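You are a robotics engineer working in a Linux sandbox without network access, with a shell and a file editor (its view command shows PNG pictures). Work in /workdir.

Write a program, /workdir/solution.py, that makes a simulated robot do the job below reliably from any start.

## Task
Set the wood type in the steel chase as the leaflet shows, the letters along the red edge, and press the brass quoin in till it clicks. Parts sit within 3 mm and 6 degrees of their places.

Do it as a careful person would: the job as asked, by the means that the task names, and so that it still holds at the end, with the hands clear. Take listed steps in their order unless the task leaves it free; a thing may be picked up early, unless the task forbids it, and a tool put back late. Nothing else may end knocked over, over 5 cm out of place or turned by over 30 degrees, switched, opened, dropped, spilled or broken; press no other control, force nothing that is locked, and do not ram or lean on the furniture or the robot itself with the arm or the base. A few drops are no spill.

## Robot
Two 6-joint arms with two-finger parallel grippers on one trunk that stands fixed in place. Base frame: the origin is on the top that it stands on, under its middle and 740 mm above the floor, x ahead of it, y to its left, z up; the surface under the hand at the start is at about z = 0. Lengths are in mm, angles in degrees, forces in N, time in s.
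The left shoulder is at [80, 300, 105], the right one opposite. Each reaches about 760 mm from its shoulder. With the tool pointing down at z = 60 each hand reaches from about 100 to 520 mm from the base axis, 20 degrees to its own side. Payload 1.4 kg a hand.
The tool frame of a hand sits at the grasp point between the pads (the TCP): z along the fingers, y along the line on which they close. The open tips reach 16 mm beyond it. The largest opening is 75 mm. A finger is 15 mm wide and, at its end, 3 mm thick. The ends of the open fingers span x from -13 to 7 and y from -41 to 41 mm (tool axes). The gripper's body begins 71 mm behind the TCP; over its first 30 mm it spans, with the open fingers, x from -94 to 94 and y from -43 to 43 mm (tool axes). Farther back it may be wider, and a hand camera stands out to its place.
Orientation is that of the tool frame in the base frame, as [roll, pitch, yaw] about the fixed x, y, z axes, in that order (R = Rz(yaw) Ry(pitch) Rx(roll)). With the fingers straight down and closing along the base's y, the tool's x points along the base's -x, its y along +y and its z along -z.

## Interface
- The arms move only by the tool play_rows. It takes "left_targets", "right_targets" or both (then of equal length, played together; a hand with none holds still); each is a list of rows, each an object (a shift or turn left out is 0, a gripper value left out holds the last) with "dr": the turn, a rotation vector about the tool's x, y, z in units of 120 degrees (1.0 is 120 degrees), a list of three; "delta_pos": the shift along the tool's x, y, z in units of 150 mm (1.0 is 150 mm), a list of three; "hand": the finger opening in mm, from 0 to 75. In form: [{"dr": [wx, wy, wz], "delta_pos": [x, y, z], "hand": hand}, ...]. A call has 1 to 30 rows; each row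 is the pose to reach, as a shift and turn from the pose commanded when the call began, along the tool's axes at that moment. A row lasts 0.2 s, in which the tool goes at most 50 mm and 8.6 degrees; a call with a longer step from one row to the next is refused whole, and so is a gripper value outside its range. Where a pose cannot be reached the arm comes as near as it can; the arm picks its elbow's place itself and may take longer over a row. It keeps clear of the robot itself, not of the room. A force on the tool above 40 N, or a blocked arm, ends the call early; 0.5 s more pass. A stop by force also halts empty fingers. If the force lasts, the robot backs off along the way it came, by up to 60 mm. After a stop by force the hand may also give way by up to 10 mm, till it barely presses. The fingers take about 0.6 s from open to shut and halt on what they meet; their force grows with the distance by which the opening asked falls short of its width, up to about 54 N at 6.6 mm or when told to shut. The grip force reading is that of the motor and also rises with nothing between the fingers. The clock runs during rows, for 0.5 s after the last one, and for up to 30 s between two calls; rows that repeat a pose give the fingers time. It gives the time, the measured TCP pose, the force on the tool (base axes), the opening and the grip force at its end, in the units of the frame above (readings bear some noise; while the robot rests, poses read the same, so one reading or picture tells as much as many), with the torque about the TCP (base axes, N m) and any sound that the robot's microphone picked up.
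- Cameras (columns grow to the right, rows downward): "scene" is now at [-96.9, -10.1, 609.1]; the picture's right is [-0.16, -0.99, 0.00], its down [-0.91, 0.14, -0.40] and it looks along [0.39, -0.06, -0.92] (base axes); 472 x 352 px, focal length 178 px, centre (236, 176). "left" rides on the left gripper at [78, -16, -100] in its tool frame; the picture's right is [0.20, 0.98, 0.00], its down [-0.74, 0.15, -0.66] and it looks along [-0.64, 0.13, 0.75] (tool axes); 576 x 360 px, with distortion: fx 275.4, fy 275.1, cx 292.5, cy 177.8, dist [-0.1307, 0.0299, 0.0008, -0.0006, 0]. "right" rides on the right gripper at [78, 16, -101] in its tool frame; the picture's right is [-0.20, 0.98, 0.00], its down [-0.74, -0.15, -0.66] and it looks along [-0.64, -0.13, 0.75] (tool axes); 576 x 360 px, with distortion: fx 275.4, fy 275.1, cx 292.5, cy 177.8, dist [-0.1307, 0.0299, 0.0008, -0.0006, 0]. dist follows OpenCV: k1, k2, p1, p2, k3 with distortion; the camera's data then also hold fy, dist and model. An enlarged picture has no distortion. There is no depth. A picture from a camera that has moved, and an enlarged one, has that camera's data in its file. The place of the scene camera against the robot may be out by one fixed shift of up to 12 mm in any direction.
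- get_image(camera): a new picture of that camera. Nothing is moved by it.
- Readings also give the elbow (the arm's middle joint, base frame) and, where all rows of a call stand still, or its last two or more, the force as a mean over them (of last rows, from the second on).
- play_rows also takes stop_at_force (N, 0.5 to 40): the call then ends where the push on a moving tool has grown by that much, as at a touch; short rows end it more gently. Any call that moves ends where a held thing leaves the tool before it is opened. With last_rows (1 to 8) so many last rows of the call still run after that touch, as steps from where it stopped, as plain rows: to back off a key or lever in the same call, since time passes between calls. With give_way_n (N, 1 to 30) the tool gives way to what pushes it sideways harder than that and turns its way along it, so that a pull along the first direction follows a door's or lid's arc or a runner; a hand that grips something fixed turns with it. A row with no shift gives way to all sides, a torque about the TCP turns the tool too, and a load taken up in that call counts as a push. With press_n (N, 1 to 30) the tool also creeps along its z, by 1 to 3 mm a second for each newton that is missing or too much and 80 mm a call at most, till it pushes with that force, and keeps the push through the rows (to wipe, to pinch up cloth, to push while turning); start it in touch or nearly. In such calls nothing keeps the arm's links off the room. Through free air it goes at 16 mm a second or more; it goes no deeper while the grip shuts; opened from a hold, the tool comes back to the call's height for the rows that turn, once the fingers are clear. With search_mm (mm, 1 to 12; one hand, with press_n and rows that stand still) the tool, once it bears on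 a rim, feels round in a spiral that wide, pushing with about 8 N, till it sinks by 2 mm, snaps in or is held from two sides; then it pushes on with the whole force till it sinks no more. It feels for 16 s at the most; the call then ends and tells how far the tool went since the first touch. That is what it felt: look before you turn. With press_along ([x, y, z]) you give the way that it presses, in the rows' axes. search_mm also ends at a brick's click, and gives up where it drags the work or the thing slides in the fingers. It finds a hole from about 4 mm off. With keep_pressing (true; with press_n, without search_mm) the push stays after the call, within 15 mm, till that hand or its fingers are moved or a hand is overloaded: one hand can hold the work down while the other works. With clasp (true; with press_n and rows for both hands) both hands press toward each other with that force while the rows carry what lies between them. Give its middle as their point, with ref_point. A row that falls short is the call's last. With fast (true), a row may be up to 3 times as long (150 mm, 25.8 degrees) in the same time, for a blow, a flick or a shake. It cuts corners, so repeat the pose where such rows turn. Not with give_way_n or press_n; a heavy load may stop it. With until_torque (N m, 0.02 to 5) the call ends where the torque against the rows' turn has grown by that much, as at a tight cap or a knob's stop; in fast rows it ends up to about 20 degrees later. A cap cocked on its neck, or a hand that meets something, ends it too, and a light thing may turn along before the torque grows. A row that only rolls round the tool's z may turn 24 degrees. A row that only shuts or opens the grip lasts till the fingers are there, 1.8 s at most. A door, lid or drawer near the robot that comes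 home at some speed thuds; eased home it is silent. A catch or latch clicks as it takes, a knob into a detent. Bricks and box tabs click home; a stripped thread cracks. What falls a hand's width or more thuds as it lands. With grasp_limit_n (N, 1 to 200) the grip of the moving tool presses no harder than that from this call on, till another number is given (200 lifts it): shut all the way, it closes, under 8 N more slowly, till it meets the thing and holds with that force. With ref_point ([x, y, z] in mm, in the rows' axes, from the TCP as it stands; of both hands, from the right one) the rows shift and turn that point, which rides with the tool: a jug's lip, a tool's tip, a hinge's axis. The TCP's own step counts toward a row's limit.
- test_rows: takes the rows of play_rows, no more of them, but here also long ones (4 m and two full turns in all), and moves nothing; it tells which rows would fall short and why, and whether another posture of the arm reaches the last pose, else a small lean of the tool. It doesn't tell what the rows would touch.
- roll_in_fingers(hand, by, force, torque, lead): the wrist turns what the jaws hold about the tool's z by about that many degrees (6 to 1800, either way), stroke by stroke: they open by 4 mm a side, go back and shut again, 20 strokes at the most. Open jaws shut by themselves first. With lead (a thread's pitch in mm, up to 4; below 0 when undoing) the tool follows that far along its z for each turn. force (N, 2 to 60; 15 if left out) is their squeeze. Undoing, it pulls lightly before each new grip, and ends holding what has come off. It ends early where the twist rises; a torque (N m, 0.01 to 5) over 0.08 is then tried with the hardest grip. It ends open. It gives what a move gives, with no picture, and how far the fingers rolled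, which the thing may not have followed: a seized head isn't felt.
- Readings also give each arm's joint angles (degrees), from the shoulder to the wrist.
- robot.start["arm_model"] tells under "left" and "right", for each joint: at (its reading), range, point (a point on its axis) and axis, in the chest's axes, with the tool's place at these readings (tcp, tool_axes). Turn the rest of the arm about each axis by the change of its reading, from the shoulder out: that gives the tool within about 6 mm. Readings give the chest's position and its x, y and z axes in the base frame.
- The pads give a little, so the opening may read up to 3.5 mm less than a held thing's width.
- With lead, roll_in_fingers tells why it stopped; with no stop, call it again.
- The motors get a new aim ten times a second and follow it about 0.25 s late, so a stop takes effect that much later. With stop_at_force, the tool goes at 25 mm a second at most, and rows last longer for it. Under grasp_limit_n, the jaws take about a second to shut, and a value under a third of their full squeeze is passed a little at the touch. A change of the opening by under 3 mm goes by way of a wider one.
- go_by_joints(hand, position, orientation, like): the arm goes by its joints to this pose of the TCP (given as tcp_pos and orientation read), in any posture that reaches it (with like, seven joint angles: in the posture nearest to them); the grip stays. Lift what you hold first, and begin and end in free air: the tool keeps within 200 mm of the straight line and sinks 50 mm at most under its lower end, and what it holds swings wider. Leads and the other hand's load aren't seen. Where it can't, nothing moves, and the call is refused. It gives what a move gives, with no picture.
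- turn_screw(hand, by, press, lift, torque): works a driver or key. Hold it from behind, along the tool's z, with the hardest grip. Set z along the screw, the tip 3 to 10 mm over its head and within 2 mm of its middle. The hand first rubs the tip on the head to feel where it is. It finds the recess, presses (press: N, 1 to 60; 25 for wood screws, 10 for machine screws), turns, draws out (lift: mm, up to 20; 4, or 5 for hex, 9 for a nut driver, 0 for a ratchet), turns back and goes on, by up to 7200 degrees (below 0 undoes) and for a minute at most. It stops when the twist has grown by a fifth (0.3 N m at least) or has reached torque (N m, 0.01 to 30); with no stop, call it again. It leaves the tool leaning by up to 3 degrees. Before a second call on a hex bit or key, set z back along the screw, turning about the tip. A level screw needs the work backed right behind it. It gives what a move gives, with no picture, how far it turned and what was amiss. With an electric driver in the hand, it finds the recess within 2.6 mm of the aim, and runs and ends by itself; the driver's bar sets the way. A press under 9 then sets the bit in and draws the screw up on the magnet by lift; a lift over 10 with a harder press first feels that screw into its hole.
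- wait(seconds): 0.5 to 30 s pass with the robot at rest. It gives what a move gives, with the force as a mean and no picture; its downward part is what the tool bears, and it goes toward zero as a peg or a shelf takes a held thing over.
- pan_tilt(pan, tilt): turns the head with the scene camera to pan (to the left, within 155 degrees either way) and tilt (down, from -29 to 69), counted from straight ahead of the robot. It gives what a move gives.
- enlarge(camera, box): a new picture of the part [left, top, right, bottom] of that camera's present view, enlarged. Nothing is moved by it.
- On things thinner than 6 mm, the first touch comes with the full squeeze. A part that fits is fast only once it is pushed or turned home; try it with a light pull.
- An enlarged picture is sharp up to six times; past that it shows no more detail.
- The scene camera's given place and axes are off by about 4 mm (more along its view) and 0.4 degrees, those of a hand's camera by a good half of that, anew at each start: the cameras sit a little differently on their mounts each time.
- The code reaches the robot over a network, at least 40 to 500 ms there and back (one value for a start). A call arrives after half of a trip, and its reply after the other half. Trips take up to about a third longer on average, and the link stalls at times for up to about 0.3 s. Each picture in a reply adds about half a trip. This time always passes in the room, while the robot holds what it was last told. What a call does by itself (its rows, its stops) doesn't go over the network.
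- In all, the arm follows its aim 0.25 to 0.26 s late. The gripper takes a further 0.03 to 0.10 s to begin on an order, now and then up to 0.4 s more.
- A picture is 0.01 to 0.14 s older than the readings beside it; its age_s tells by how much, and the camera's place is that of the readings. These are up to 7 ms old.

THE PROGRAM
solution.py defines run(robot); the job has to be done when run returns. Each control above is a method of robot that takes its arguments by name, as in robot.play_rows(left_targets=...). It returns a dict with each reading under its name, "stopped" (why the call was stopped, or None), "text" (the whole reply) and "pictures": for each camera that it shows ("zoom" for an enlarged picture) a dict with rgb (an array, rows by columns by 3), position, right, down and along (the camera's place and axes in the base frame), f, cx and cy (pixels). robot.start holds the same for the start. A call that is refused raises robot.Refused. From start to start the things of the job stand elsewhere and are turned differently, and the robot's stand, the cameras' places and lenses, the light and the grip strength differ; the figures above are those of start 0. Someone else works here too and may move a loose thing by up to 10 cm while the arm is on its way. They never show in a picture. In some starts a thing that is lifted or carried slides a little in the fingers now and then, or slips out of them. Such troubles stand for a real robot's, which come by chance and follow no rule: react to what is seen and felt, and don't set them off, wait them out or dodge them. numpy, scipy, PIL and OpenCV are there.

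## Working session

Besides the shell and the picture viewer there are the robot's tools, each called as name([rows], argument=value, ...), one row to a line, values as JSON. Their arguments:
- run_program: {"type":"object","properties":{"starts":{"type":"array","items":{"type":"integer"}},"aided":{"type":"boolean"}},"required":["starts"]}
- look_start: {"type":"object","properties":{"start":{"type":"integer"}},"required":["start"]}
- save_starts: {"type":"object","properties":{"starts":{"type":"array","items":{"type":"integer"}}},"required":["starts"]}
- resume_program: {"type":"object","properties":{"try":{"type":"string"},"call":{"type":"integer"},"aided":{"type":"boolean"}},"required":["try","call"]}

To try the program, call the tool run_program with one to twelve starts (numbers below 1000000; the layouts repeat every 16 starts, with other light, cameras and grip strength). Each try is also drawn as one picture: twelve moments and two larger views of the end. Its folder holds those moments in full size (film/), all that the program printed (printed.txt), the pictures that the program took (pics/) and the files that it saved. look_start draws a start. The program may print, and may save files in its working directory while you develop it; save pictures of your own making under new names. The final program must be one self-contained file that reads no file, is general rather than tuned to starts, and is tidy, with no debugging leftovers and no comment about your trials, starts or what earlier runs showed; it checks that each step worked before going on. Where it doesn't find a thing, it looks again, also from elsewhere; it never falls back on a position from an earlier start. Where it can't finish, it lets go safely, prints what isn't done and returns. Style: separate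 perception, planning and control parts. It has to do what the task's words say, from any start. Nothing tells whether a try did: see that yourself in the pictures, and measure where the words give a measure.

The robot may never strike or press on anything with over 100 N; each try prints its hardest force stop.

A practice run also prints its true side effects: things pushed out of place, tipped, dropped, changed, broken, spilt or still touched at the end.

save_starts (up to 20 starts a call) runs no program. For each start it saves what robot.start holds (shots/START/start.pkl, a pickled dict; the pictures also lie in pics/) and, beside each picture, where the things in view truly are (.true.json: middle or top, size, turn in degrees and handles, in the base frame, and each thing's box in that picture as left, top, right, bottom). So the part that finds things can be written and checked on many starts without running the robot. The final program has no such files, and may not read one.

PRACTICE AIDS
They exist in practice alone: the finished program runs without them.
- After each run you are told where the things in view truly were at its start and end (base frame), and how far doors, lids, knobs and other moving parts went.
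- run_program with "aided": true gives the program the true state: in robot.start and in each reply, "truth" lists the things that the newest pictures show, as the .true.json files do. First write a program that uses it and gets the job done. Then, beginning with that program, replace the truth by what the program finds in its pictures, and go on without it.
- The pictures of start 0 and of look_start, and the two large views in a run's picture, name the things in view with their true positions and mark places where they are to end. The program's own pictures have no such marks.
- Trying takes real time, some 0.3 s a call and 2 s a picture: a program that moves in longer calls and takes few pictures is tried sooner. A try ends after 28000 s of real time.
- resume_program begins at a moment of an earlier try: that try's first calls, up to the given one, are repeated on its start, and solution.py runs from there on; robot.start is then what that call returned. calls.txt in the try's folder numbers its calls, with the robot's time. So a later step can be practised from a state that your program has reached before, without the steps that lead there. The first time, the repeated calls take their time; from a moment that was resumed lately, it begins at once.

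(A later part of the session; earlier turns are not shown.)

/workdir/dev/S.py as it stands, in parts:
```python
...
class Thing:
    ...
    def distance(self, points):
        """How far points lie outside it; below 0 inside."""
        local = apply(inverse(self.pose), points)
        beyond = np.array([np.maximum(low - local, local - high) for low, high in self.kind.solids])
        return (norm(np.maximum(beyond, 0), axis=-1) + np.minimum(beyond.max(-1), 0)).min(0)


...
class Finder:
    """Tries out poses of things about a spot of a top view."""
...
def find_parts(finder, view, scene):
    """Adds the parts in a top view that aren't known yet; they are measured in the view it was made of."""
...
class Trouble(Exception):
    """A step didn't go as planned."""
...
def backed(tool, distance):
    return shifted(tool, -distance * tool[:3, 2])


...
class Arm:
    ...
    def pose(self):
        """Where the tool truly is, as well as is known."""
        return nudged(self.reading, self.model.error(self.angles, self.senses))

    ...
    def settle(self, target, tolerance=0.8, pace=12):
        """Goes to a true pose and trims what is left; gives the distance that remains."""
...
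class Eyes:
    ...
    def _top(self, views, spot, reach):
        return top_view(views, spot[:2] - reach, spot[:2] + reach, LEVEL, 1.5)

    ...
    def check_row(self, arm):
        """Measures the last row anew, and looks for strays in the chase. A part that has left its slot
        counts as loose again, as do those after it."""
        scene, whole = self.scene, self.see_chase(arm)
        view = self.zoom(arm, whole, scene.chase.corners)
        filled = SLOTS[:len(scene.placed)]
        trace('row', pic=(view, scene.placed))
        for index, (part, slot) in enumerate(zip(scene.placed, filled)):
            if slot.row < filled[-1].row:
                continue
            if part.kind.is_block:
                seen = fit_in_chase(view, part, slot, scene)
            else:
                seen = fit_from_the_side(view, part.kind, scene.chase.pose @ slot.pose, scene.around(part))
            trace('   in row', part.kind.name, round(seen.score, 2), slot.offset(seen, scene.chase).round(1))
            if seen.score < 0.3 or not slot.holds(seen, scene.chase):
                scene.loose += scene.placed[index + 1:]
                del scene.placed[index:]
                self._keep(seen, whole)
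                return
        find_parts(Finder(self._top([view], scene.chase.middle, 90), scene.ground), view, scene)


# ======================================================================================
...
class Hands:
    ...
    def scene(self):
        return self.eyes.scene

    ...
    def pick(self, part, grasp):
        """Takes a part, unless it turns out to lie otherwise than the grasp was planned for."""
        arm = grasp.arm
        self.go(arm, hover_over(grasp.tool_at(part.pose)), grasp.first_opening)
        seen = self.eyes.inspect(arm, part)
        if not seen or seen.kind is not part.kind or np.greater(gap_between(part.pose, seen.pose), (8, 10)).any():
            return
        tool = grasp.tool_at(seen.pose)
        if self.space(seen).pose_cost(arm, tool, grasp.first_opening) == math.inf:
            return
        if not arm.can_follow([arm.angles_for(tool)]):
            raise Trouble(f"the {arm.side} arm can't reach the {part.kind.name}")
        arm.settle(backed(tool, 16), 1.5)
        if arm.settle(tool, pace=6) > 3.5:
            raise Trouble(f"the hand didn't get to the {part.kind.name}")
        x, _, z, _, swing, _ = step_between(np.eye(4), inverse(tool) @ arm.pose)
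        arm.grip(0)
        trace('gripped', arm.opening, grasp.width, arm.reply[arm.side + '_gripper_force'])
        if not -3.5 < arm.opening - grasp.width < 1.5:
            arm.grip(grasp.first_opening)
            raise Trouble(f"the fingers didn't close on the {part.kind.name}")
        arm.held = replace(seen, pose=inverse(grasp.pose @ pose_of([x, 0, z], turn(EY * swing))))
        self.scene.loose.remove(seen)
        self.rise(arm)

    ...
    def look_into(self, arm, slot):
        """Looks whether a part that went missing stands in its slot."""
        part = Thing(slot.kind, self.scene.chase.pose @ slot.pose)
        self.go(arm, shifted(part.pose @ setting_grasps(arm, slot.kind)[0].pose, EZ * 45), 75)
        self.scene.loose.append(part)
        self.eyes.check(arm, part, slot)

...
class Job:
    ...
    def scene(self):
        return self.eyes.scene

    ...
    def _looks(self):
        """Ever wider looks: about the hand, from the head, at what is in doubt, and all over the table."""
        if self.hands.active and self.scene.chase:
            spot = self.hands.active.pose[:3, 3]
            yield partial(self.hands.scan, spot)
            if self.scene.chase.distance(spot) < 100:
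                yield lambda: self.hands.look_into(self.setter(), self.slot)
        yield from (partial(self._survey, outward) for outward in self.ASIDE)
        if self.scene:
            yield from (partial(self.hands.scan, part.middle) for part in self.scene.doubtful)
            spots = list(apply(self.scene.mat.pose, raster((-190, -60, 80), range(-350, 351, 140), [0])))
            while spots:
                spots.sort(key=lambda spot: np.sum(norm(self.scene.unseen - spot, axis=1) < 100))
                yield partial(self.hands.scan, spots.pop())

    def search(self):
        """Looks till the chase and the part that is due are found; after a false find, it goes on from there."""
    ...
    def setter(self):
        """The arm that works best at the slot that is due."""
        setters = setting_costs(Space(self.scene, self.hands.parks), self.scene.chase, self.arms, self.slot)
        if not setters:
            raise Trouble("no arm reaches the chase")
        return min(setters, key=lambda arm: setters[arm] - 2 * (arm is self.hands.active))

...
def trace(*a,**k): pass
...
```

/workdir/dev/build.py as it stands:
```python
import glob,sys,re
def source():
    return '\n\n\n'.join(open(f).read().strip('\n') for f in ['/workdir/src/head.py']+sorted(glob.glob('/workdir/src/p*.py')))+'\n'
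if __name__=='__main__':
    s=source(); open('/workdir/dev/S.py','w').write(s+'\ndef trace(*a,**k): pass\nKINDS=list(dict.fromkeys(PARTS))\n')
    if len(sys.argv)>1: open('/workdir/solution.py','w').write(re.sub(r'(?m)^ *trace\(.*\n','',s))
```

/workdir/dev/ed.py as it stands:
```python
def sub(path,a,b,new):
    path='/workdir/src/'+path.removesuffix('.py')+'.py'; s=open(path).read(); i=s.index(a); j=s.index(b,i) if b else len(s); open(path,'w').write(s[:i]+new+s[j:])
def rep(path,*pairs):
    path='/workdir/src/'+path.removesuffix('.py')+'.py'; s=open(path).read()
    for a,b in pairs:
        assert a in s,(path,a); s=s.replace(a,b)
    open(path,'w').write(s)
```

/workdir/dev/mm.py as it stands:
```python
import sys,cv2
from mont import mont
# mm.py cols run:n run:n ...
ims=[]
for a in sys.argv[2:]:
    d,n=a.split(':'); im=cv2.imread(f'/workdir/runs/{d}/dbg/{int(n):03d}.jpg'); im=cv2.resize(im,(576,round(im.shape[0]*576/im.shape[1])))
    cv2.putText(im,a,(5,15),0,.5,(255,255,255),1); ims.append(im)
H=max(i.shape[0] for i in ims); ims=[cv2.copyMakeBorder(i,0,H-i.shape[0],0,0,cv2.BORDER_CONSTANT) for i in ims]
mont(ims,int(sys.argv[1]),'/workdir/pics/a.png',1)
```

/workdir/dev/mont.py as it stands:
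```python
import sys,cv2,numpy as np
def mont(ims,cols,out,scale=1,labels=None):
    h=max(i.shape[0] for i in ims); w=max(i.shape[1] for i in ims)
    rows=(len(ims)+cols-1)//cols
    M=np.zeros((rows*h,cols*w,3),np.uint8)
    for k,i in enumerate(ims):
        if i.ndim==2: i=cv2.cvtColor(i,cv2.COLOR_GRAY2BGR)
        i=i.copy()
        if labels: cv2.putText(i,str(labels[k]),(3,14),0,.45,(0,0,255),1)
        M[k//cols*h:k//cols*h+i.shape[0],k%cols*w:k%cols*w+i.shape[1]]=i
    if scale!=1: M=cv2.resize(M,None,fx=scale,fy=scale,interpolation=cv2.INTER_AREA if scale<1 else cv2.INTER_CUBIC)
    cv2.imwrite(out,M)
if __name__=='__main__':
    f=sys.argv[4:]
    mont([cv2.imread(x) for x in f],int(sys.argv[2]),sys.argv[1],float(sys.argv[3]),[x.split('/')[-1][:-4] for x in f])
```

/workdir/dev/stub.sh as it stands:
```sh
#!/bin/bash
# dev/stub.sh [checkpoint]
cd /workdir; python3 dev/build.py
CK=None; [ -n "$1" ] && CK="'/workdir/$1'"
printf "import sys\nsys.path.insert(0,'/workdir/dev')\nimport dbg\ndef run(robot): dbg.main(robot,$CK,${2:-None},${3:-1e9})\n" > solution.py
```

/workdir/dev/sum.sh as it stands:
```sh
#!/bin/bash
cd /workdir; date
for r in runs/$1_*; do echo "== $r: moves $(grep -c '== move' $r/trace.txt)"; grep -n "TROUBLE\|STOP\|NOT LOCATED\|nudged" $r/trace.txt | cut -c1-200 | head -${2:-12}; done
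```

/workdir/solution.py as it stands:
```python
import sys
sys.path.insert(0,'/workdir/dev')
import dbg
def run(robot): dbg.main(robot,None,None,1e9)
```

```bash
cd /workdir; for r in runs/043_*; do grep -B6 -A4 "didn't get" $r/trace.txt | grep -v seed | cut -c1-150; echo; done; sed -n 1,80p dev/dbg.py
```

```text
[437] == move strip [444. 423.  15.] left set 2.2 lean 0 0.0 
[440] look left (array([-0.3, -0.4, -0.2]), True) 
[441] inspect strip 0.84 [ 0.1 -0.   0.   0.   0.   0. ] #53
[441] rival strip 0.83 [ 0.  -0.1  0.   0.   0.   0. ] #54
[443]    settle 0 [ 0.4  1.3 -0.3  0.3 -0.   0.3] 
[448]    settle 3 [ 0.7  0.3 -3.5 -0.1  0.2  0.1] 
[448] TROUBLE the hand didn't get to the strip 
[450] step 6 strip None 0 
[450] == move strip [444. 423.  15.] left [387. 393.  15.] 6.4 lean 10 0 
[453] sync True 
[454] look left (array([-0.1, -0.5,  0.1]), True) 

[400] == move S [ 146. -231.    9.] left [407. -76.  14.] 20.2 lean 29 0 
[405] look left (array([-0.9, -1.6, -0. ]), True) 
[406] inspect S 0.55 [-0.2 -0.1  0.  -0.  -0.   1.7] #46
[406] rival S 0.55 [-0.2 -0.1  0.  -0.  -0.   1.6] #47
[408]    settle 0 [-0.6 -0.1  0.6 -0.  -0.1 -0.1] 
[413]    settle 3 [ 3.  -2.6  3.7 -1.  -0.3  0.5] 
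[413] TROUBLE the hand didn't get to the S 
[415] step 5 S None 0 
[415] == move S [ 146. -231.    9.] left [407. -76.  14.] 23.0 lean 38 0 
[418] sync True 
[419] look left (array([-0.1,  1.8,  0.1]), True) 

[275] step 2 O None 0 
[275] == move O [166.  90.  16.] right set 2.2 lean 0 0.0 
[278] look right (array([-0.6,  0.3, -0.9]), True) 
[279] inspect O 0.92 [ 0.5 -0.5  0.3  0.5 -0.8  0.7] #22
[285]    settle 3 [-0.5 -0.2 -1.2 -0.2  0.   0. ] 
[290]    settle 3 [-0.6 -2.8 -2.3 -0.5  0.1  0.2] 
[290] TROUBLE the hand didn't get to the O 
[292] step 2 O None 0 
[292] == move O [166.  90.  16.] right [239. -51.  16.] 6.5 lean 11 0 
[295] sync True 
[296] look right (array([-0.4,  0.6, -0.5]), True) 


[748] == move quoin [289.  88.  16.] right set 2.5 lean 0 0.0 
[754] look right (array([0.1, 0.1, 0. ]), True) 
[755] inspect quoin 0.73 [-0.3  0.4 -0.  -0.  -0.  -0.2] #106
[755] rival quoin 0.73 [-0.3  0.4 -0.  -0.  -0.  -0.2] #107
[757]    settle 0 [ 0.4 -0.3  1.1  0.2 -0.1  0. ] 
[762]    settle 3 [ 0.6 -3.1 -3.1 -0.6 -0.2 -0.4] 
[762] TROUBLE the hand didn't get to the quoin 
[764] step 11 quoin None 0 
[764] == move quoin [289.  89.  16.] right set 2.5 lean 0 0.0 
[768] sync True 
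[769] look right (array([ 0.3,  0.2, -0.2]), True) 

[380] step 7 bat None 0 
[380] == move bat [435.  17.  16.] left [364. 151.  16.] 7.4 lean 20 0 
[383] look left (array([-0. , -0.2, -0.5]), True) 
[384] inspect bat 0.9 [ 0.2  0.1  0.  -0.  -0.  -0.2] #58
[386]    settle 0 [ 0.2 -0.6  1.6 -0.1 -0.3  0.1] 
[391]    settle 3 [-2.   0.5 -3.2  0.3  0.3 -0.1] 
[391] TROUBLE the hand didn't get to the bat 
[393] step 7 bat None 0 
[393] == move bat [435.  17.  16.] left [364. 151.  16.] 7.5 lean 10 0 
[396] sync True 
[397] look left (array([ 0. , -0.3, -0.7]), True) 

import S, cv2, numpy as np, os, time, pickle, traceback
np.set_printoptions(suppress=True,linewidth=200,precision=2)
N=[0]; R=[None]; LIMIT=[1e9]
class Limit(BaseException): pass
def overlay(view,things):
    im=np.clip(view.rgb[...,::-1],0,255).astype(np.uint8).copy(); im[~view.clear]=(im[~view.clear]*[.8,.8,1]).astype(np.uint8)
    for th in things:
        for p in view.project(S.edges_in(view,th.kind,th.pose).points):
            if abs(p).max()<5000: cv2.circle(im,tuple(np.round(p).astype(int).tolist()),1,(0,255,0),-1)
    return im
def trace(*a,pic=None,error=None):
    tag=''
    if error is not None and not isinstance(error,S.Trouble): tag=traceback.format_exc()[-1200:]; print('BUG',tag)
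    if pic:
        N[0]+=1; os.makedirs('dbg',exist_ok=True); tag=f'#{N[0]}'
        cv2.imwrite(f'dbg/{N[0]:03d}.jpg',overlay(*pic))
        v=pic[0]; w=object.__new__(S.View); w.__dict__={k:x for k,x in v.__dict__.items() if k not in('colours','tones','raw_tones','blue')}; w.rgb=np.clip(v.rgb,0,255).astype(np.uint8)
        sc=R[0].job.scene if R[0] and R[0].job else None
        pickle.dump((a,w,[(t.kind.name,t.pose) for t in pic[1]],sc and (sc.mat.pose,[(t.kind.name,t.pose,t.score) for t in sc.things],len(sc.placed))),open(f'dbg/{N[0]:03d}.pkl','wb'))
    with open('trace.txt','a') as f: print(f'[{R[0].n}]' if R[0] else '',*a,tag,file=f)
class Count:
    def __init__(s,r): s.r=r; s.n=0; s.start=r.start; s.Refused=r.Refused; s.job=None; s.truth=None; R[0]=s
    def __getattr__(s,k):
        if k.startswith('__'): raise AttributeError(k)
        f=getattr(s.r,k)
        def g(**a):
            s.n+=1; r=f(**a); s.last=r
            if r.get('truth'): s.truth=r['truth']
            if 'time_s' in r: s.t=r['time_s']
            import re
            m=re.search(r'(?im)^.*(heard).*$',r.get('text',''))
            if m: trace('SOUND',m.group(0)[:200])
            if k=='test_rows' and 'short' in r['text']: trace('TEST',len(next(iter(a.values()))),r['text'][:330].replace('\n',' | '))
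            if s.n>=LIMIT[0]: raise Limit()
            return r
        return g
KI={k.name:k for k in S.KINDS+[S.CHASE]}
class P(pickle.Pickler):
    def persistent_id(s,o):
        if isinstance(o,Count): return 'robot'
        if isinstance(o,S.Kind): return o.name
class U(pickle.Unpickler):
    def persistent_load(s,i): return R[0] if i=='robot' else KI[i]
_step=S.Job.step
def step(self):
    R[0].job=self; os.makedirs('ck',exist_ok=True)
    for a in self.arms: a.reply={k:v for k,v in a.reply.items() if k!='pictures'}
    with open(f'ck/{R[0].n}.pkl','wb') as f: P(f).dump(self)
    return _step(self)
S.Job.step=step
S.trace=trace
def drops(p,kinds,tilt,seed):
    """emulate slips: let go somewhere in a carry"""
    rng=np.random.default_rng(seed); rj=S.Arm.run_joints; tv=S.Hands._travel; st={'n':0,'last':None}
    def travel(self,arm,target,opening=None,**k):
        if arm.held and (not kinds or arm.held.kind.name in kinds) and st.get(arm.held.kind.name,0)<1 and rng.random()<p:
            st[arm.held.kind.name]=st.get(arm.held.kind.name,0)+1; st['last']=arm
        return tv(self,arm,target,opening,**k)
    def run_joints(self,path,free=True,opening=None):
        if st['last'] is not self: return rj(self,path,free,opening)
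        st['last']=None; path=list(path); k=int(rng.integers(1,len(path)+2)); path=(path+[path[-1]]*3)[:k+2]
        cm=[self.kinematics.forward(a+self.bias) for a in path][:28]
        if tilt and len(cm)<17:
            ax=np.array([1,0,0]) if not self.held.kind.is_block or rng.random()<.5 else np.array([0,1,0]); sg=rng.choice([-1,1])
            ex=[S.shifted(cm[-1],S.EZ*4*i)@S.pose_of(rotation=S.turn(ax*sg*6.5*i)) for i in range(1,7)]
            k=len(cm)+7; cm=cm+ex+[ex[-1]]*3+ex[-2::-2]; cm=cm[:len(cm)-3]
        rows=self._rows(cm,None); L=rows[self.side+'_targets']
        for r in L[min(k,len(L))-1:]: r['hand']=self.opening+25
        r=self.robot.play_rows(**rows); self.command=cm[-1]; self.aim=self.goal=self.kinematics.solve(cm[-1])
        if r['stopped'] or 'short' in r['text']: self._take(r); self.sync(); trace('harness stop',r['stopped']); self.grip(self.opening+25)
        trace('DROP',self.held.kind.name,k,len(path))
        self.play([self.command],0)
    S.Hands._travel=travel; S.Arm.run_joints=run_joints
def upgrade(job):
    from collections import Counter
    if isinstance(job.steps,int): job.steps,job.pushes,job.checks,job.is_check_due=Counter(),Counter({job.count:job.pushes}),Counter(),False
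    job.steps.clear(); job.eyes.__dict__.setdefault('casts',{}); job.__dict__.setdefault('mishaps',0); job.__dict__.setdefault('looks',0); job.hands.__dict__.setdefault('trails',{a:[] for a in job.arms})
def main(robot,ck=None,drop=None,limit=1e9):
    LIMIT[0]=limit
    if drop: drops(*(tuple(drop)+(False,))[:3],int(abs(robot.start['left_tcp_pos'][0]*10+robot.start['right_tcp_pos'][2]*1000)))
```

```bash
cd /workdir && cat > /tmp/t3.py <<'E'
import re,glob,numpy as np
from collections import Counter
rows=[]
for r in sorted(glob.glob('/workdir/runs/04[1-3]_*')):
    L=open(r+'/trace.txt').read().split('\n'); cur=[]
    for i,l in enumerate(L):
        m=re.search(r'settle (\d) \[(.*)\]',l)
        if m:
            v=np.array(m.group(2).split(),float); fin='gripped' in L[i+1] or "didn't get" in L[i+1]
            cur.append((int(m.group(1)),fin,*v))
    a=np.array(cur); f=a[a[:,1]>0]
    print(r[-8:],len(a),'n3 %.2f'%np.mean(a[:,0]==3),'final n3 %.2f'%np.mean(f[:,0]==3),'rms',np.sqrt((f[:,2:5]**2).mean(0)).round(1),'>2.5:',(np.linalg.norm(f[:,2:5],axis=1)>2.5).sum(),len(f))
    rows+=cur
a=np.array(rows); f=a[a[:,1]>0]
print(Counter(f[:,0])); print(np.percentile(np.linalg.norm(f[:,2:5],axis=1),[50,75,90,95,99]))
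print(f[np.linalg.norm(f[:,2:5],axis=1)>2.5][:,2:].round(1))
E
python3 /tmp/t3.py
```

```text
_start92 86 n3 0.09 final n3 0.19 rms [0.7 0.5 0.9] >2.5: 0 21
_start93 80 n3 0.29 final n3 0.32 rms [0.6 0.5 1.1] >2.5: 0 19
_start94 77 n3 0.18 final n3 0.17 rms [0.4 0.4 1. ] >2.5: 0 18
_start95 68 n3 0.25 final n3 0.27 rms [0.6 0.3 0.8] >2.5: 0 15
_start96 88 n3 0.11 final n3 0.05 rms [0.3 0.4 0.8] >2.5: 0 21
_start97 65 n3 0.12 final n3 0.14 rms [0.5 0.3 1. ] >2.5: 0 14
start100 77 n3 0.16 final n3 0.11 rms [0.4 0.5 0.8] >2.5: 0 18
start101 77 n3 0.22 final n3 0.33 rms [0.5 0.3 1.1] >2.5: 0 18
start102 80 n3 0.21 final n3 0.37 rms [0.8 0.6 1. ] >2.5: 1 19
start103 85 n3 0.24 final n3 0.43 rms [0.8 0.9 1.1] >2.5: 2 21
_start98 79 n3 0.24 final n3 0.33 rms [0.4 0.5 1.2] >2.5: 0 18
_start99 68 n3 0.22 final n3 0.27 rms [0.6 0.5 1. ] >2.5: 0 15
start104 85 n3 0.14 final n3 0.33 rms [0.5 0.4 1.3] >2.5: 2 21
start105 88 n3 0.28 final n3 0.41 rms [0.7 0.7 1.2] >2.5: 2 22
start106 85 n3 0.29 final n3 0.33 rms [0.4 0.8 1.3] >2.5: 3 21
start107 83 n3 0.22 final n3 0.45 rms [0.5 0.5 0.9] >2.5: 0 20
start108 88 n3 0.22 final n3 0.23 rms [0.4 0.8 1.2] >2.5: 1 22
start109 85 n3 0.18 final n3 0.24 rms [0.9 0.4 1.2] >2.5: 2 21
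Counter({np.float64(0.0): 138, np.float64(3.0): 96, np.float64(2.0): 58, np.float64(1.0): 52})
[1.06301458 1.51161894 1.82427375 2.25963809 3.74908238]
[[ 3.2  1.1  0.6 -0.  -0.5  0.2]
 [ 0.3  2.  -1.8  0.2  0.2  0.2]
 [ 2.1 -3.3 -0.2 -0.7 -0.5  0.1]
 [-1.2  0.6 -2.6 -0.1  0.5  0.1]
 [ 0.7  0.3 -3.5 -0.1  0.2  0.1]
 [ 0.2 -0.7 -3.  -0.3  0.2  0.1]
 [ 3.  -2.6  3.7 -1.  -0.3  0.5]
 [-0.6 -2.8 -2.3 -0.5  0.1  0.2]
 [ 0.3  0.6 -2.5  0.   0.1  0.1]
 [-0.6 -2.3 -0.9 -0.8  0.2  0.2]
 [ 0.6 -3.1 -3.1 -0.6 -0.2 -0.4]
 [-2.   0.5 -3.2  0.3  0.3 -0.1]
 [ 3.1  0.1  0.9  0.  -0.6  0.2]]
```

```bash
cd /workdir && cat > /tmp/e3.py <<'E'
import sys; sys.path.insert(0,'/workdir/dev')
from ed import *
rep('p9_hands',
('''        arm.settle(backed(tool, 16), 1.5)
        if arm.settle(tool, pace=6) > 3.5:
            raise Trouble(f"the hand didn't get to the {part.kind.name}")
''','''        for tolerance in (2.8, 3.5):
            arm.settle(backed(tool, 16), 1.5)
            if arm.settle(tool, pace=6) < tolerance:
                break
        else:
            raise Trouble(f"the hand didn't get to the {part.kind.name}")
'''))
E
python3 /tmp/e3.py && dev/stub.sh "" "(0.22,None)" && cat solution.py
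```

```text
import sys
sys.path.insert(0,'/workdir/dev')
import dbg
def run(robot): dbg.main(robot,None,(0.22,None),1e9)
```

run_program(starts=[110,111,112,113,114,115])

```text
start 110: the program ran to its end; ended at 1774 s after 1254 calls; force stops 0; side effects: none; picture: runs/044_start110/film.png
truly, at the start (base frame, mm): letter y block middle [207.0, -341.0, 18.0], turned 55.0 degrees; letter k block middle [152.0, -207.0, 15.0], turned -149.0 degrees; letter o block middle [452.0, -186.0, 18.0], turned -5.0 degrees; letter o block middle [172.0, -10.0, 18.0], turned -47.0 degrees; letter p block middle [411.0, -183.0, 18.0], turned -35.0 degrees; letter s block middle [274.0, -558.0, 18.0], turned 151.0 degrees; bat block middle [342.0, -517.0, 18.0], turned 70.0 degrees; word block middle [177.0, 68.0, 18.0], turned -79.0 degrees; pumpkin block middle [202.0, -547.0, 18.0], turned 147.0 degrees; spacing strip middle [347.0, 66.0, 15.0], turned 135.0 degrees; spacing strip middle [370.0, -195.0, 15.0], turned -93.0 degrees; spring quoin middle [298.0, 217.0, 14.0], turned -72.0 degrees; type project board middle [315.0, -205.0, 3.0], turned -90.0 degrees; steel chase middle [265.0, -205.0, 12.0], turned -90.0 degrees; type leaflet middle [587.0, -209.0, 133.0], turned -89.0 degrees
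truly, at the end (base frame, mm): letter y block middle [296.0, -156.0, 21.0], turned -90.0 degrees; letter k block middle [296.0, -178.0, 21.0], turned -90.0 degrees; letter o block middle [296.0, -219.0, 21.0], turned 90.0 degrees; letter o block middle [296.0, -199.0, 21.0], turned -90.0 degrees; letter p block middle [296.0, -238.0, 21.0], turned -90.0 degrees; letter s block middle [296.0, -256.0, 21.0], turned -90.0 degrees; bat block middle [259.0, -162.0, 21.0], turned -90.0 degrees; word block middle [259.0, -207.0, 21.0], turned -90.0 degrees; pumpkin block middle [259.0, -249.0, 21.0], turned -90.0 degrees; spacing strip middle [240.0, -204.0, 18.0], turned -90.0 degrees; spacing strip middle [278.0, -205.0, 18.0], turned -90.0 degrees; spring quoin middle [216.0, -204.0, 25.0], turned 96.0 degrees; steel chase middle [265.0, -205.0, 12.0], turned -90.0 degrees; type project board middle [315.0, -205.0, 3.0], turned -90.0 degrees; type leaflet middle [587.0, -209.0, 133.0], turned -89.0 degrees
Going on after this: the O slipped out of the right hand.
Going on after this: the S slipped out of the right hand.
Going on after this: the strip slipped out of the right hand.
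Going on after this: the quoin slipped out of the right hand.
Going on after this: the strip isn't to be seen.
Going on after this: the strip isn't to be seen.
Going on after this: the strip isn't to be seen.
Not done. Not set: strip, quoin
calls 1254 cpu 96 MB 568

start 111: the program ran to its end; ended at 824 s after 619 calls; force stops 0; side effects: none; picture: runs/044_start111/film.png
truly, at the start (base frame, mm): letter y block middle [293.0, -303.0, 18.0], turned 64.0 degrees; letter k block middle [160.0, 166.0, 17.0], turned -41.0 degrees; letter o block middle [267.0, 106.0, 18.0], turned 4.0 degrees; letter o block middle [422.0, 91.0, 18.0], turned 81.0 degrees; letter p block middle [256.0, 380.0, 18.0], turned 132.0 degrees; letter s block middle [419.0, 33.0, 18.0], turned -45.0 degrees; bat block middle [131.0, 12.0, 12.0], turned -128.0 degrees; word block middle [169.0, 285.0, 18.0], turned 174.0 degrees; pumpkin block middle [125.0, -143.0, 12.0], turned -144.0 degrees; spacing strip middle [329.0, 267.0, 15.0], turned 98.0 degrees; spacing strip middle [256.0, -167.0, 15.0], turned 71.0 degrees; spring quoin middle [400.0, 228.0, 16.0], turned -87.0 degrees; type project board middle [315.0, -5.0, 3.0], turned -90.0 degrees; type leaflet middle [592.0, 20.0, 133.0], turned -89.0 degrees; steel chase middle [265.0, -5.0, 12.0], turned -90.0 degrees
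truly, at the end (base frame, mm): letter y block middle [296.0, 44.0, 21.0], turned -90.0 degrees; letter k block middle [296.0, 22.0, 21.0], turned -90.0 degrees; letter o block middle [296.0, 1.0, 21.0], turned -90.0 degrees; letter o block middle [296.0, -19.0, 21.0], turned 90.0 degrees; letter p block middle [296.0, -38.0, 21.0], turned -90.0 degrees; letter s block middle [296.0, -56.0, 21.0], turned -90.0 degrees; bat block middle [259.0, 38.0, 21.0], turned -90.0 degrees; word block middle [259.0, -7.0, 21.0], turned -90.0 degrees; pumpkin block middle [259.0, -49.0, 21.0], turned -90.0 degrees; spacing strip middle [240.0, -5.0, 18.0], turned 90.0 degrees; spacing strip middle [278.0, -4.0, 18.0], turned 90.0 degrees; spring quoin middle [228.0, -5.0, 19.0], turned -90.0 degrees; steel chase middle [265.0, -5.0, 12.0], turned -90.0 degrees; type project board middle [315.0, -5.0, 3.0], turned -90.0 degrees
Going on after this: the K slipped out of the right hand.
Going on after this: the strip slipped out of the left hand.
The forme is set, and the quoin has clicked.
calls 619 cpu 58 MB 529

start 112: the program ran to its end; ended at 919 s after 792 calls; force stops 0; side effects: none; picture: runs/044_start112/film.png
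truly, at the start (base frame, mm): letter y block middle [425.0, -210.0, 18.0], turned 26.0 degrees; letter k block middle [179.0, 131.0, 18.0], turned 104.0 degrees; letter o block middle [151.0, -305.0, 12.0], turned 167.0 degrees; letter o block middle [112.0, -38.0, 12.0], turned -54.0 degrees; letter p block middle [158.0, -235.0, 16.0], turned 141.0 degrees; letter s block middle [429.0, -263.0, 18.0], turned -133.0 degrees; bat block middle [281.0, -292.0, 18.0], turned -113.0 degrees; word block middle [309.0, 249.0, 18.0], turned 72.0 degrees; pumpkin block middle [221.0, -211.0, 18.0], turned -4.0 degrees; spacing strip middle [420.0, 65.0, 15.0], turned 176.0 degrees; spacing strip middle [340.0, -438.0, 15.0], turned 130.0 degrees; spring quoin middle [168.0, 65.0, 16.0], turned 33.0 degrees; type project board middle [315.0, -105.0, 3.0], turned -90.0 degrees; steel chase middle [265.0, -105.0, 12.0], turned -90.0 degrees; type leaflet middle [590.0, -105.0, 133.0], turned -90.0 degrees
truly, at the end (base frame, mm): letter y block middle [296.0, -56.0, 21.0], turned -90.0 degrees; letter k block middle [296.0, -78.0, 21.0], turned -90.0 degrees; letter o block middle [296.0, -119.0, 21.0], turned 90.0 degrees; letter o block middle [296.0, -99.0, 21.0], turned -90.0 degrees; letter p block middle [296.0, -138.0, 21.0], turned -90.0 degrees; letter s block middle [296.0, -156.0, 21.0], turned -90.0 degrees; bat block middle [259.0, -62.0, 21.0], turned -90.0 degrees; word block middle [259.0, -107.0, 21.0], turned -90.0 degrees; pumpkin block middle [259.0, -149.0, 21.0], turned -90.0 degrees; spacing strip middle [278.0, -105.0, 18.0], turned 90.0 degrees; spacing strip middle [240.0, -105.0, 18.0], turned -90.0 degrees; spring quoin middle [228.0,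 -105.0, 19.0], turned 90.0 degrees; steel chase middle [265.0, -105.0, 12.0], turned -90.0 degrees; type project board middle [315.0, -105.0, 3.0], turned -90.0 degrees; type leaflet middle [590.0, -105.0, 133.0], turned -90.0 degrees
Going on after this: the K slipped out of the left hand.
Going on after this: the O slipped out of the right hand.
Going on after this: the P slipped out of the left hand.
Going on after this: the S slipped out of the right hand.
Going on after this: the word slipped out of the right hand.
The forme is set, and the quoin has clicked.
calls 792 cpu 92 MB 528

start 113: the program ran to its end; ended at 743 s after 714 calls; force stops 0; side effects: none; picture: runs/044_start113/film.png
truly, at the start (base frame, mm): letter y block middle [249.0, -539.0, 18.0], turned 99.0 degrees; letter k block middle [148.0, -66.0, 14.0], turned -154.0 degrees; letter o block middle [383.0, -344.0, 18.0], turned 9.0 degrees; letter o block middle [358.0, -141.0, 18.0], turned -159.0 degrees; letter p block middle [432.0, -221.0, 18.0], turned -84.0 degrees; letter s block middle [433.0, -163.0, 18.0], turned -175.0 degrees; bat block middle [171.0, -480.0, 18.0], turned -148.0 degrees; word block middle [196.0, 183.0, 18.0], turned -168.0 degrees; pumpkin block middle [332.0, -400.0, 18.0], turned -91.0 degrees; spacing strip middle [421.0, -24.0, 15.0], turned -54.0 degrees; spacing strip middle [409.0, -456.0, 15.0], turned 43.0 degrees; spring quoin middle [157.0, 65.0, 14.0], turned -73.0 degrees; type project board middle [315.0, -205.0, 3.0], turned -90.0 degrees; type leaflet middle [592.0, -245.0, 133.0], turned -90.0 degrees; steel chase middle [265.0, -205.0, 12.0], turned -90.0 degrees
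truly, at the end (base frame, mm): letter y block middle [296.0, -156.0, 21.0], turned -90.0 degrees; letter k block middle [296.0, -178.0, 21.0], turned -90.0 degrees; letter o block middle [296.0, -199.0, 21.0], turned 90.0 degrees; letter o block middle [296.0, -219.0, 21.0], turned 90.0 degrees; letter p block middle [296.0, -239.0, 21.0], turned -90.0 degrees; letter s block middle [297.0, -257.0, 21.0], turned -90.0 degrees; bat block middle [259.0, -163.0, 21.0], turned -90.0 degrees; word block middle [259.0, -207.0, 21.0], turned -90.0 degrees; pumpkin block middle [259.0, -250.0, 21.0], turned -90.0 degrees; spacing strip middle [278.0, -205.0, 18.0], turned -90.0 degrees; spacing strip middle [240.0, -205.0, 18.0], turned 90.0 degrees; spring quoin middle [228.0, -205.0, 19.0], turned -90.0 degrees; steel chase middle [266.0, -205.0, 12.0], turned -90.0 degrees; type project board middle [315.0, -205.0, 3.0], turned -90.0 degrees; type leaflet middle [592.0, -245.0, 133.0], turned -90.0 degrees
Going on after this: the O slipped out of the right hand.
The forme is set, and the quoin has clicked.
calls 714 cpu 77 MB 568

start 114: the program ran to its end; ended at 957 s after 717 calls; force stops 0; side effects: none; picture: runs/044_start114/film.png
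truly, at the start (base frame, mm): letter y block middle [266.0, -288.0, 18.0], turned 27.0 degrees; letter k block middle [262.0, 213.0, 18.0], turned -52.0 degrees; letter o block middle [158.0, -101.0, 16.0], turned -49.0 degrees; letter o block middle [182.0, 231.0, 18.0], turned -104.0 degrees; letter p block middle [365.0, 112.0, 18.0], turned -170.0 degrees; letter s block middle [107.0, -129.0, 12.0], turned -63.0 degrees; bat block middle [112.0, 33.0, 12.0], turned 25.0 degrees; word block middle [451.0, -17.0, 18.0], turned 82.0 degrees; pumpkin block middle [444.0, -93.0, 18.0], turned 172.0 degrees; spacing strip middle [383.0, 208.0, 15.0], turned 136.0 degrees; spacing strip middle [136.0, -207.0, 13.0], turned 27.0 degrees; spring quoin middle [301.0, 353.0, 16.0], turned -174.0 degrees; type project board middle [315.0, -5.0, 3.0], turned -90.0 degrees; steel chase middle [265.0, -5.0, 12.0], turned -90.0 degrees; type leaflet middle [590.0, -5.0, 133.0], turned -90.0 degrees
truly, at the end (base frame, mm): letter y block middle [296.0, 44.0, 21.0], turned -90.0 degrees; letter k block middle [296.0, 22.0, 21.0], turned -90.0 degrees; letter o block middle [296.0, 1.0, 21.0], turned -90.0 degrees; letter o block middle [296.0, -19.0, 21.0], turned -90.0 degrees; letter p block middle [296.0, -38.0, 21.0], turned -90.0 degrees; letter s block middle [296.0, -57.0, 21.0], turned -90.0 degrees; bat block middle [259.0, 38.0, 21.0], turned -90.0 degrees; word block middle [259.0, -7.0, 21.0], turned -90.0 degrees; pumpkin block middle [259.0, -49.0, 21.0], turned -90.0 degrees; spacing strip middle [239.0, -5.0, 18.0], turned 90.0 degrees; spacing strip middle [278.0, -4.0, 18.0], turned 90.0 degrees; spring quoin middle [228.0, -5.0, 19.0], turned 90.0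 degrees; steel chase middle [265.0, -5.0, 12.0], turned -90.0 degrees; type project board middle [315.0, -5.0, 3.0], turned -90.0 degrees
Going on after this: the Y slipped out of the right hand.
Going on after this: the K slipped out of the left hand.
Going on after this: the pumpkin slipped out of the right hand.
Going on after this: the strip slipped out of the left hand.
Going on after this: the quoin slipped out of the left hand.
The forme is set, and the quoin has clicked.
calls 717 cpu 75 MB 529

start 115: the program ran to its end; ended at 736 s after 628 calls; force stops 0; side effects: none; picture: runs/044_start115/film.png
truly, at the start (base frame, mm): letter y block middle [292.0, -177.0, 18.0], turned -9.0 degrees; letter k block middle [211.0, 257.0, 18.0], turned 167.0 degrees; letter o block middle [382.0, -312.0, 18.0], turned -150.0 degrees; letter o block middle [367.0, 46.0, 18.0], turned 156.0 degrees; letter p block middle [296.0, 404.0, 15.0], turned 152.0 degrees; letter s block middle [386.0, -193.0, 18.0], turned -127.0 degrees; bat block middle [442.0, -229.0, 18.0], turned -83.0 degrees; word block middle [252.0, 172.0, 18.0], turned 63.0 degrees; pumpkin block middle [147.0, -1.0, 15.0], turned -41.0 degrees; spacing strip middle [403.0, 197.0, 15.0], turned 2.0 degrees; spacing strip middle [142.0, -193.0, 12.0], turned -67.0 degrees; spring quoin middle [234.0, 330.0, 16.0], turned 16.0 degrees; type project board middle [315.0, -5.0, 3.0], turned -90.0 degrees; steel chase middle [265.0, -5.0, 12.0], turned -90.0 degrees; type leaflet middle [582.0, 1.0, 133.0], turned -89.0 degrees
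truly, at the end (base frame, mm): letter y block middle [296.0, 44.0, 21.0], turned -90.0 degrees; letter k block middle [296.0, 22.0, 21.0], turned -90.0 degrees; letter o block middle [296.0, -19.0, 21.0], turned -90.0 degrees; letter o block middle [296.0, 1.0, 21.0], turned 90.0 degrees; letter p block middle [296.0, -39.0, 21.0], turned -90.0 degrees; letter s block middle [296.0, -57.0, 21.0], turned -90.0 degrees; bat block middle [259.0, 38.0, 21.0], turned -90.0 degrees; word block middle [259.0, -7.0, 21.0], turned -90.0 degrees; pumpkin block middle [259.0, -49.0, 21.0], turned -90.0 degrees; spacing strip middle [278.0, -5.0, 18.0], turned -90.0 degrees; spacing strip middle [240.0, -5.0, 18.0], turned -90.0 degrees; spring quoin middle [228.0, -5.0, 19.0], turned -90.0 degrees; steel chase middle [265.0, -5.0, 12.0], turned -90.0 degrees; type project board middle [315.0, -5.0, 3.0], turned -90.0 degrees
Going on after this: the word slipped out of the left hand.
The forme is set, and the quoin has clicked.
calls 628 cpu 63 MB 529
```

```bash
cd /workdir && dev/sum.sh 044 25
```

```text
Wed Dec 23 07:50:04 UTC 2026
== runs/044_start110: moves 25
88:[193] TROUBLE the O slipped out of the right hand 
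191:[401] TROUBLE the S slipped out of the right hand 
240:[450] TROUBLE the strip slipped out of the right hand 
471:[776] TROUBLE the quoin slipped out of the right hand 
526:[936] TROUBLE the strip isn't to be seen 
579:[1092] TROUBLE the strip isn't to be seen 
581:[1097] look right NOT LOCATED 
638:[1248] TROUBLE the strip isn't to be seen 
== runs/044_start111: moves 23
50:[69] TROUBLE the K slipped out of the right hand 
363:[508] TROUBLE the strip slipped out of the left hand 
== runs/044_start112: moves 30
63:[114] TROUBLE the K slipped out of the left hand 
152:[249] TROUBLE the O slipped out of the right hand 
196:[315] TROUBLE the P slipped out of the left hand 
237:[369] TROUBLE the S slipped out of the right hand 
385:[569] TROUBLE the word slipped out of the right hand 
== runs/044_start113: moves 21
62:[189] look right NOT LOCATED 
93:[233] TROUBLE the O slipped out of the right hand 
== runs/044_start114: moves 27
28:[39] TROUBLE the Y slipped out of the right hand 
65:[90] TROUBLE the K slipped out of the left hand 
341:[487] TROUBLE the pumpkin slipped out of the right hand 
380:[525] TROUBLE the strip slipped out of the left hand 
438:[608] TROUBLE the quoin slipped out of the left hand 
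464:[628] look right NOT LOCATED 
== runs/044_start115: moves 19
255:[404] TROUBLE the word slipped out of the left hand 
```

```bash
cd /workdir; sed -n 455,530p runs/044_start110/trace.txt | cut -c1-170; ls runs | tail -7
```

```text
[742]    settle 0 [-0.6  0.7 -1.5 -0.2  0.2  0.1] 
[743]    settle 0 [ 0.6  0.4 -0.4  0.1  0.2 -0.1] 
[744] gripped 13.4 14.0 49.7 
[748] look left (array([ 0.2,  0.1, -0.2]), True) 
[749] fit_held 0.64 [-0.5 -0.2  0. ] across 0.4 swing 0.0 
[749] held quoin 0.64 13.4 #112
[754]    settle 3 [ 1.2 -0.1  0.1  0.2 -0.1  0. ] 
[758] step 11 quoin None 0 
[758] == move quoin [284. -14.  16.] right set 2.2 lean 0 0.0 
[763] look right (array([-0.1,  0.4, -0.1]), True) 
[764] inspect quoin 0.68 [-0.1 -0.3 -0.   0.   0.  -0.1] #113
[764] rival quoin 0.72 [ 0.1 -0.4 -0.  -0.   0.  -0.1] #114
[766]    settle 0 [-1.   0.4  0.3  0.  -0.2 -0.2] 
[771]    settle 3 [ 0.6 -0.5 -1.7 -0.2  0.2  0. ] 
[772] gripped 13.3 14 50.0 
[775] DROP quoin 22 24 
[776] TROUBLE the quoin slipped out of the right hand 
[780] sync True 
[781] look right (array([ 0.2, -0.1,  0. ]), True) 
[781] chase 0.63 [-0.07  0.09 -0.    0.   -0.   -0.12] #115
[782] row #116
[782]    level/amiss 0.23 [ 0.  -0.3 -0.   0.  -0.   0. ] 0.28 [ 2.8  0.9  4.5  0.  -4.3  0.9] 
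[782]    in row strip 0.23 [ 0.  -0.3 -0.   0.  -0.   0. ] 
[782] seed [ 214. -169.   20.] 0.98 quoin 0.45 [ 215. -214.   25.] 90 
[785] look right (array([0.4, 0. , 0.4]), True) 
[786] scan [ 197. -230.    6.] 1 ['strip'] #117
[809] survey 20 ['strip'] #118
[832] survey 20 ['strip'] #119
[855] survey 20 ['strip'] #120
[858] look right (array([-0.2,  0.4, -0.3]), True) 
[859] scan [ 215. -214.    6.] 1 ['strip'] #121
[862] look right (array([-0.5, -1.6,  0.8]), True) 
[863] scan [ 123. -425.    6.] 1 ['strip'] #122
[866] look right (array([-0.9, -0.8, -1.1]), True) 
[867] seed [ 147. -475.   20.] 0.26 strip 0.0 [ 148. -513.    9.] 0 
[867] seed [ 147. -506.   20.] 0.26 strip 0.0 [ 149. -540.    9.] 0 
[867] seed [ 147. -531.   20.] 0.25 strip 0.0 [ 150. -513.    9.] 0 
[867] seed [ 147. -556.   20.] 0.23 strip 0.0 [ 146. -541.    9.] 0 
[867] seed [ 147. -579.   20.] 0.2 strip 0.0 [ 149. -540.    9.] 0 
[867] scan [ 123. -565.    6.] 1 ['strip'] #123
[870] look right (array([-0.4, -0.1,  0.5]), True) 
[871] scan [ 253. -425.    6.] 1 ['strip'] #124
[874] look right (array([ 0.3,  0.2, -0.1]), True) 
[875] scan [ 253. -565.    6.] 1 ['strip'] #125
[880] sync True 
[881] look left (array([ 0.1, -0.6, -0.4]), True) 
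[882] scan [393. 135.   6.] 1 ['strip'] #126
[885] look left (array([0.6, 0.2, 0. ]), True) 
[886] scan [393.  -5.   6.] 1 ['strip'] #127
[891] look right (array([ 0.2, -0.4, -0.2]), True) 
[892] scan [ 393. -145.    6.] 1 ['strip'] #128
[895] look right (array([0. , 0.3, 0.4]), True) 
[896] scan [ 393. -285.    6.] 1 ['strip'] #129
[899] look right (array([-0.4, -0.2,  0. ]), True) 
[900] scan [ 393. -425.    6.] 1 ['strip'] #130
[903] look right (array([ 0.2,  0.5, -0.2]), True) 
[904] scan [ 393. -565.    6.] 1 ['strip'] #131
[909] look left (array([-0.5, -0.5, -0.2]), True) 
[910] scan [253. 135.   6.] 1 ['strip'] #132
[913] look left (array([0.1, 0.2, 0.2]), True) 
[914] scan [253.  -5.   6.] 1 ['strip'] #133
[917] look left (array([0.3, 0.3, 0.4]), True) 
[918] scan [ 253. -145.    6.] 1 ['strip'] #134
[923] look right (array([ 0.4, -0.1,  0. ]), True) 
[924] scan [ 253. -285.    6.] 1 ['strip'] #135
[927] look right (array([ 0.3, -0.5, -0.8]), True) 
[928] scan [123. 135.   6.] 1 ['strip'] #136
[931] look right (array([-0.7, -0.1, -0.1]), True) 
[932] scan [123.  -5.   6.] 1 ['strip'] #137
[935] look right (array([-0.7, -0.1,  0. ]), True) 
[936] scan [ 123. -145.    6.] 1 ['strip'] #138
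[936] TROUBLE the strip isn't to be seen 
[940] sync True 
[941] look right (array([ 1. , -0.7, -0. ]), True) 
[942] scan [ 137. -151.    6.] 1 ['strip'] #139
[965] survey 20 ['strip'] #140
043_start109
044_start110
044_start111
044_start112
044_start113
044_start114
044_start115
```

```bash
cd /workdir && python3 dev/mm.py 2 044_start110:115 044_start110:116 044_start110:117 044_start110:121
```

```text
(no output)
```

View /workdir/pics/a.png

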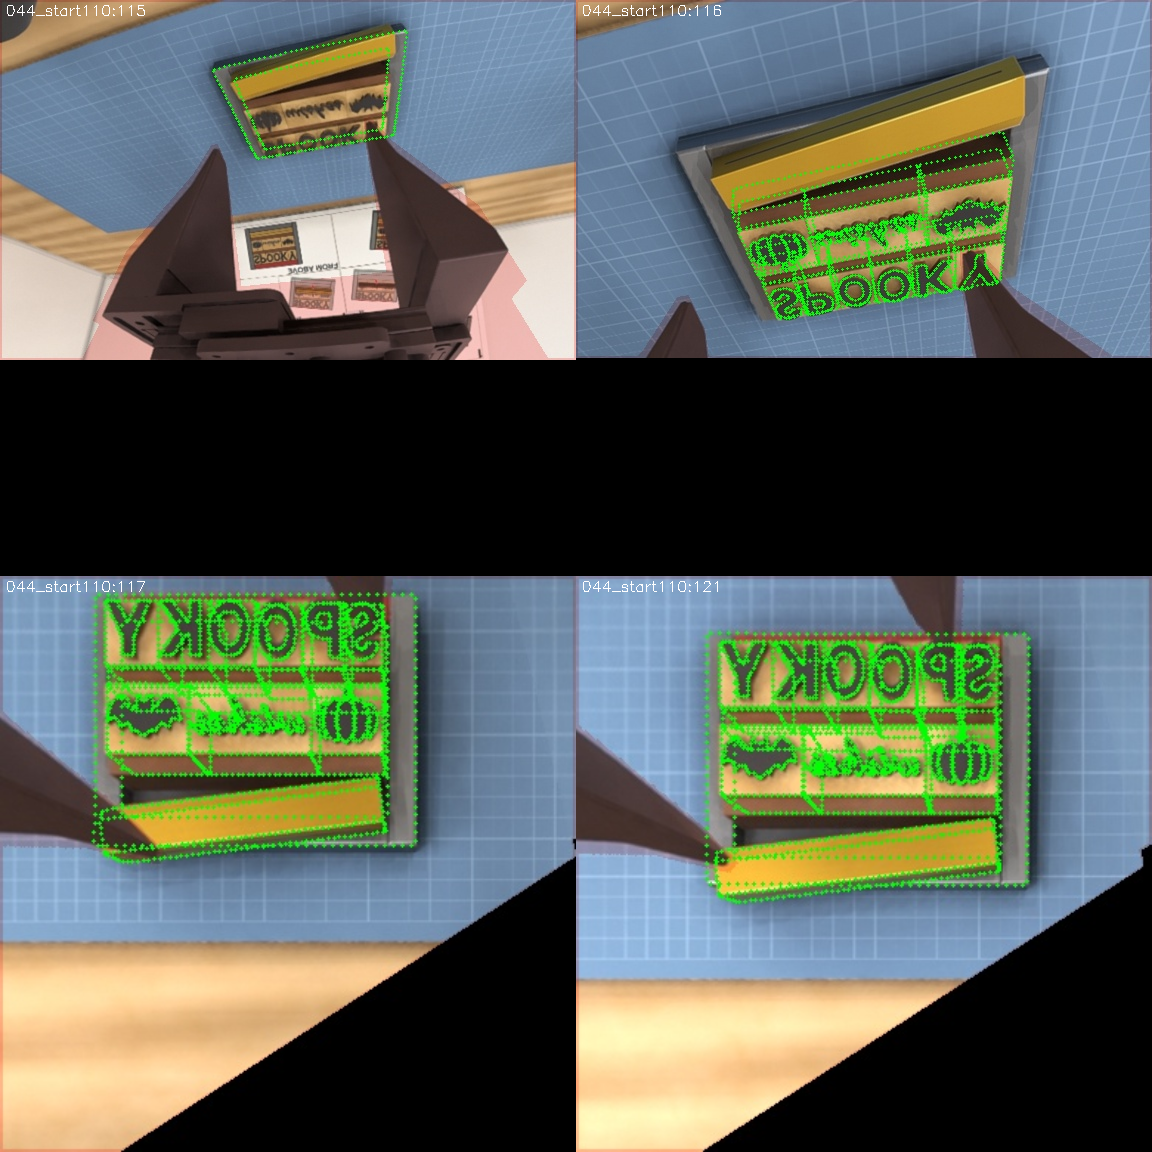

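```bash
cd /workdir && cat > /tmp/e4.py <<'E'
import sys; sys.path.insert(0,'/workdir/dev')
from ed import *
rep('p8_eyes',
('''        """Measures the last row anew, and looks for strays in the chase. A part that has left its slot
        counts as loose again, as do those after it."""
''','''        """Looks for strays in the chase, and measures the last row anew. A part that has left its slot
        counts as loose again, as do those after it."""
'''),
('''                return
        find_parts(Finder(self._top([view], scene.chase.middle, 90), scene.ground), view, scene)
''','''                return
'''),
('''        filled = SLOTS[:len(scene.placed)]
''','''        find_parts(Finder(self._top([view], scene.chase.middle, 90), scene.ground), view, scene)
        filled = SLOTS[:len(scene.placed)]
'''))
rep('pa_job',
('''            spot = self.hands.active.pose[:3, 3]
            yield partial(self.hands.scan, spot)
            if self.scene.chase.distance(spot) < 100:
                yield lambda: self.hands.look_into(self.setter(), self.slot)
''','''            yield partial(self.hands.scan, self.hands.active.pose[:3, 3])
            yield lambda: self.hands.look_into(self.setter(), self.slot)
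'''),
('''"""Ever wider looks: about the hand, from the head, at what is in doubt, and all over the table."""''',
 '''"""Ever wider looks: about the hand, into the slot, from the head, at what is in doubt, and all over."""'''))
E
python3 /tmp/e4.py; ls runs/044_start110/ck | sort -n | awk '$1+0>750 && $1+0<800'; dev/stub.sh runs/044_start110/ck/777.pkl None 1100
```

```text
758.pkl
777.pkl
782.pkl
```

resume_program(try="044_start110", call=777)

```text
start 110: the program ran to its end; ended at 1333 s after 91 calls; force stops 0; side effects: none; picture: runs/045_start110/film.png
truly, at the start (base frame, mm): letter y block middle [207.0, -341.0, 18.0], turned 55.0 degrees; letter k block middle [152.0, -207.0, 15.0], turned -149.0 degrees; letter o block middle [452.0, -186.0, 18.0], turned -5.0 degrees; letter o block middle [172.0, -10.0, 18.0], turned -47.0 degrees; letter p block middle [411.0, -183.0, 18.0], turned -35.0 degrees; letter s block middle [274.0, -558.0, 18.0], turned 151.0 degrees; bat block middle [342.0, -517.0, 18.0], turned 70.0 degrees; word block middle [177.0, 68.0, 18.0], turned -79.0 degrees; pumpkin block middle [202.0, -547.0, 18.0], turned 147.0 degrees; spacing strip middle [347.0, 66.0, 15.0], turned 135.0 degrees; spacing strip middle [370.0, -195.0, 15.0], turned -93.0 degrees; spring quoin middle [298.0, 217.0, 14.0], turned -72.0 degrees; type project board middle [315.0, -205.0, 3.0], turned -90.0 degrees; steel chase middle [265.0, -205.0, 12.0], turned -90.0 degrees; type leaflet middle [587.0, -209.0, 133.0], turned -89.0 degrees
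truly, at the end (base frame, mm): letter y block middle [296.0, -156.0, 21.0], turned -90.0 degrees; letter k block middle [296.0, -178.0, 21.0], turned -90.0 degrees; letter o block middle [296.0, -219.0, 21.0], turned 90.0 degrees; letter o block middle [296.0, -199.0, 21.0], turned -90.0 degrees; letter p block middle [296.0, -238.0, 21.0], turned -90.0 degrees; letter s block middle [296.0, -256.0, 21.0], turned -90.0 degrees; bat block middle [259.0, -162.0, 21.0], turned -90.0 degrees; word block middle [259.0, -207.0, 21.0], turned -90.0 degrees; pumpkin block middle [259.0, -249.0, 21.0], turned -90.0 degrees; spacing strip middle [240.0, -204.0, 18.0], turned -90.0 degrees; spacing strip middle [278.0, -205.0, 18.0], turned -90.0 degrees; spring quoin middle [228.0, -205.0, 19.0], turned 90.0 degrees; steel chase middle [265.0, -205.0, 12.0], turned -90.0 degrees; type project board middle [315.0, -205.0, 3.0], turned -90.0 degrees; type leaflet middle [587.0, -209.0, 133.0], turned -89.0 degrees
The forme is set, and the quoin has clicked.
calls 868 cpu 7 MB 161
```

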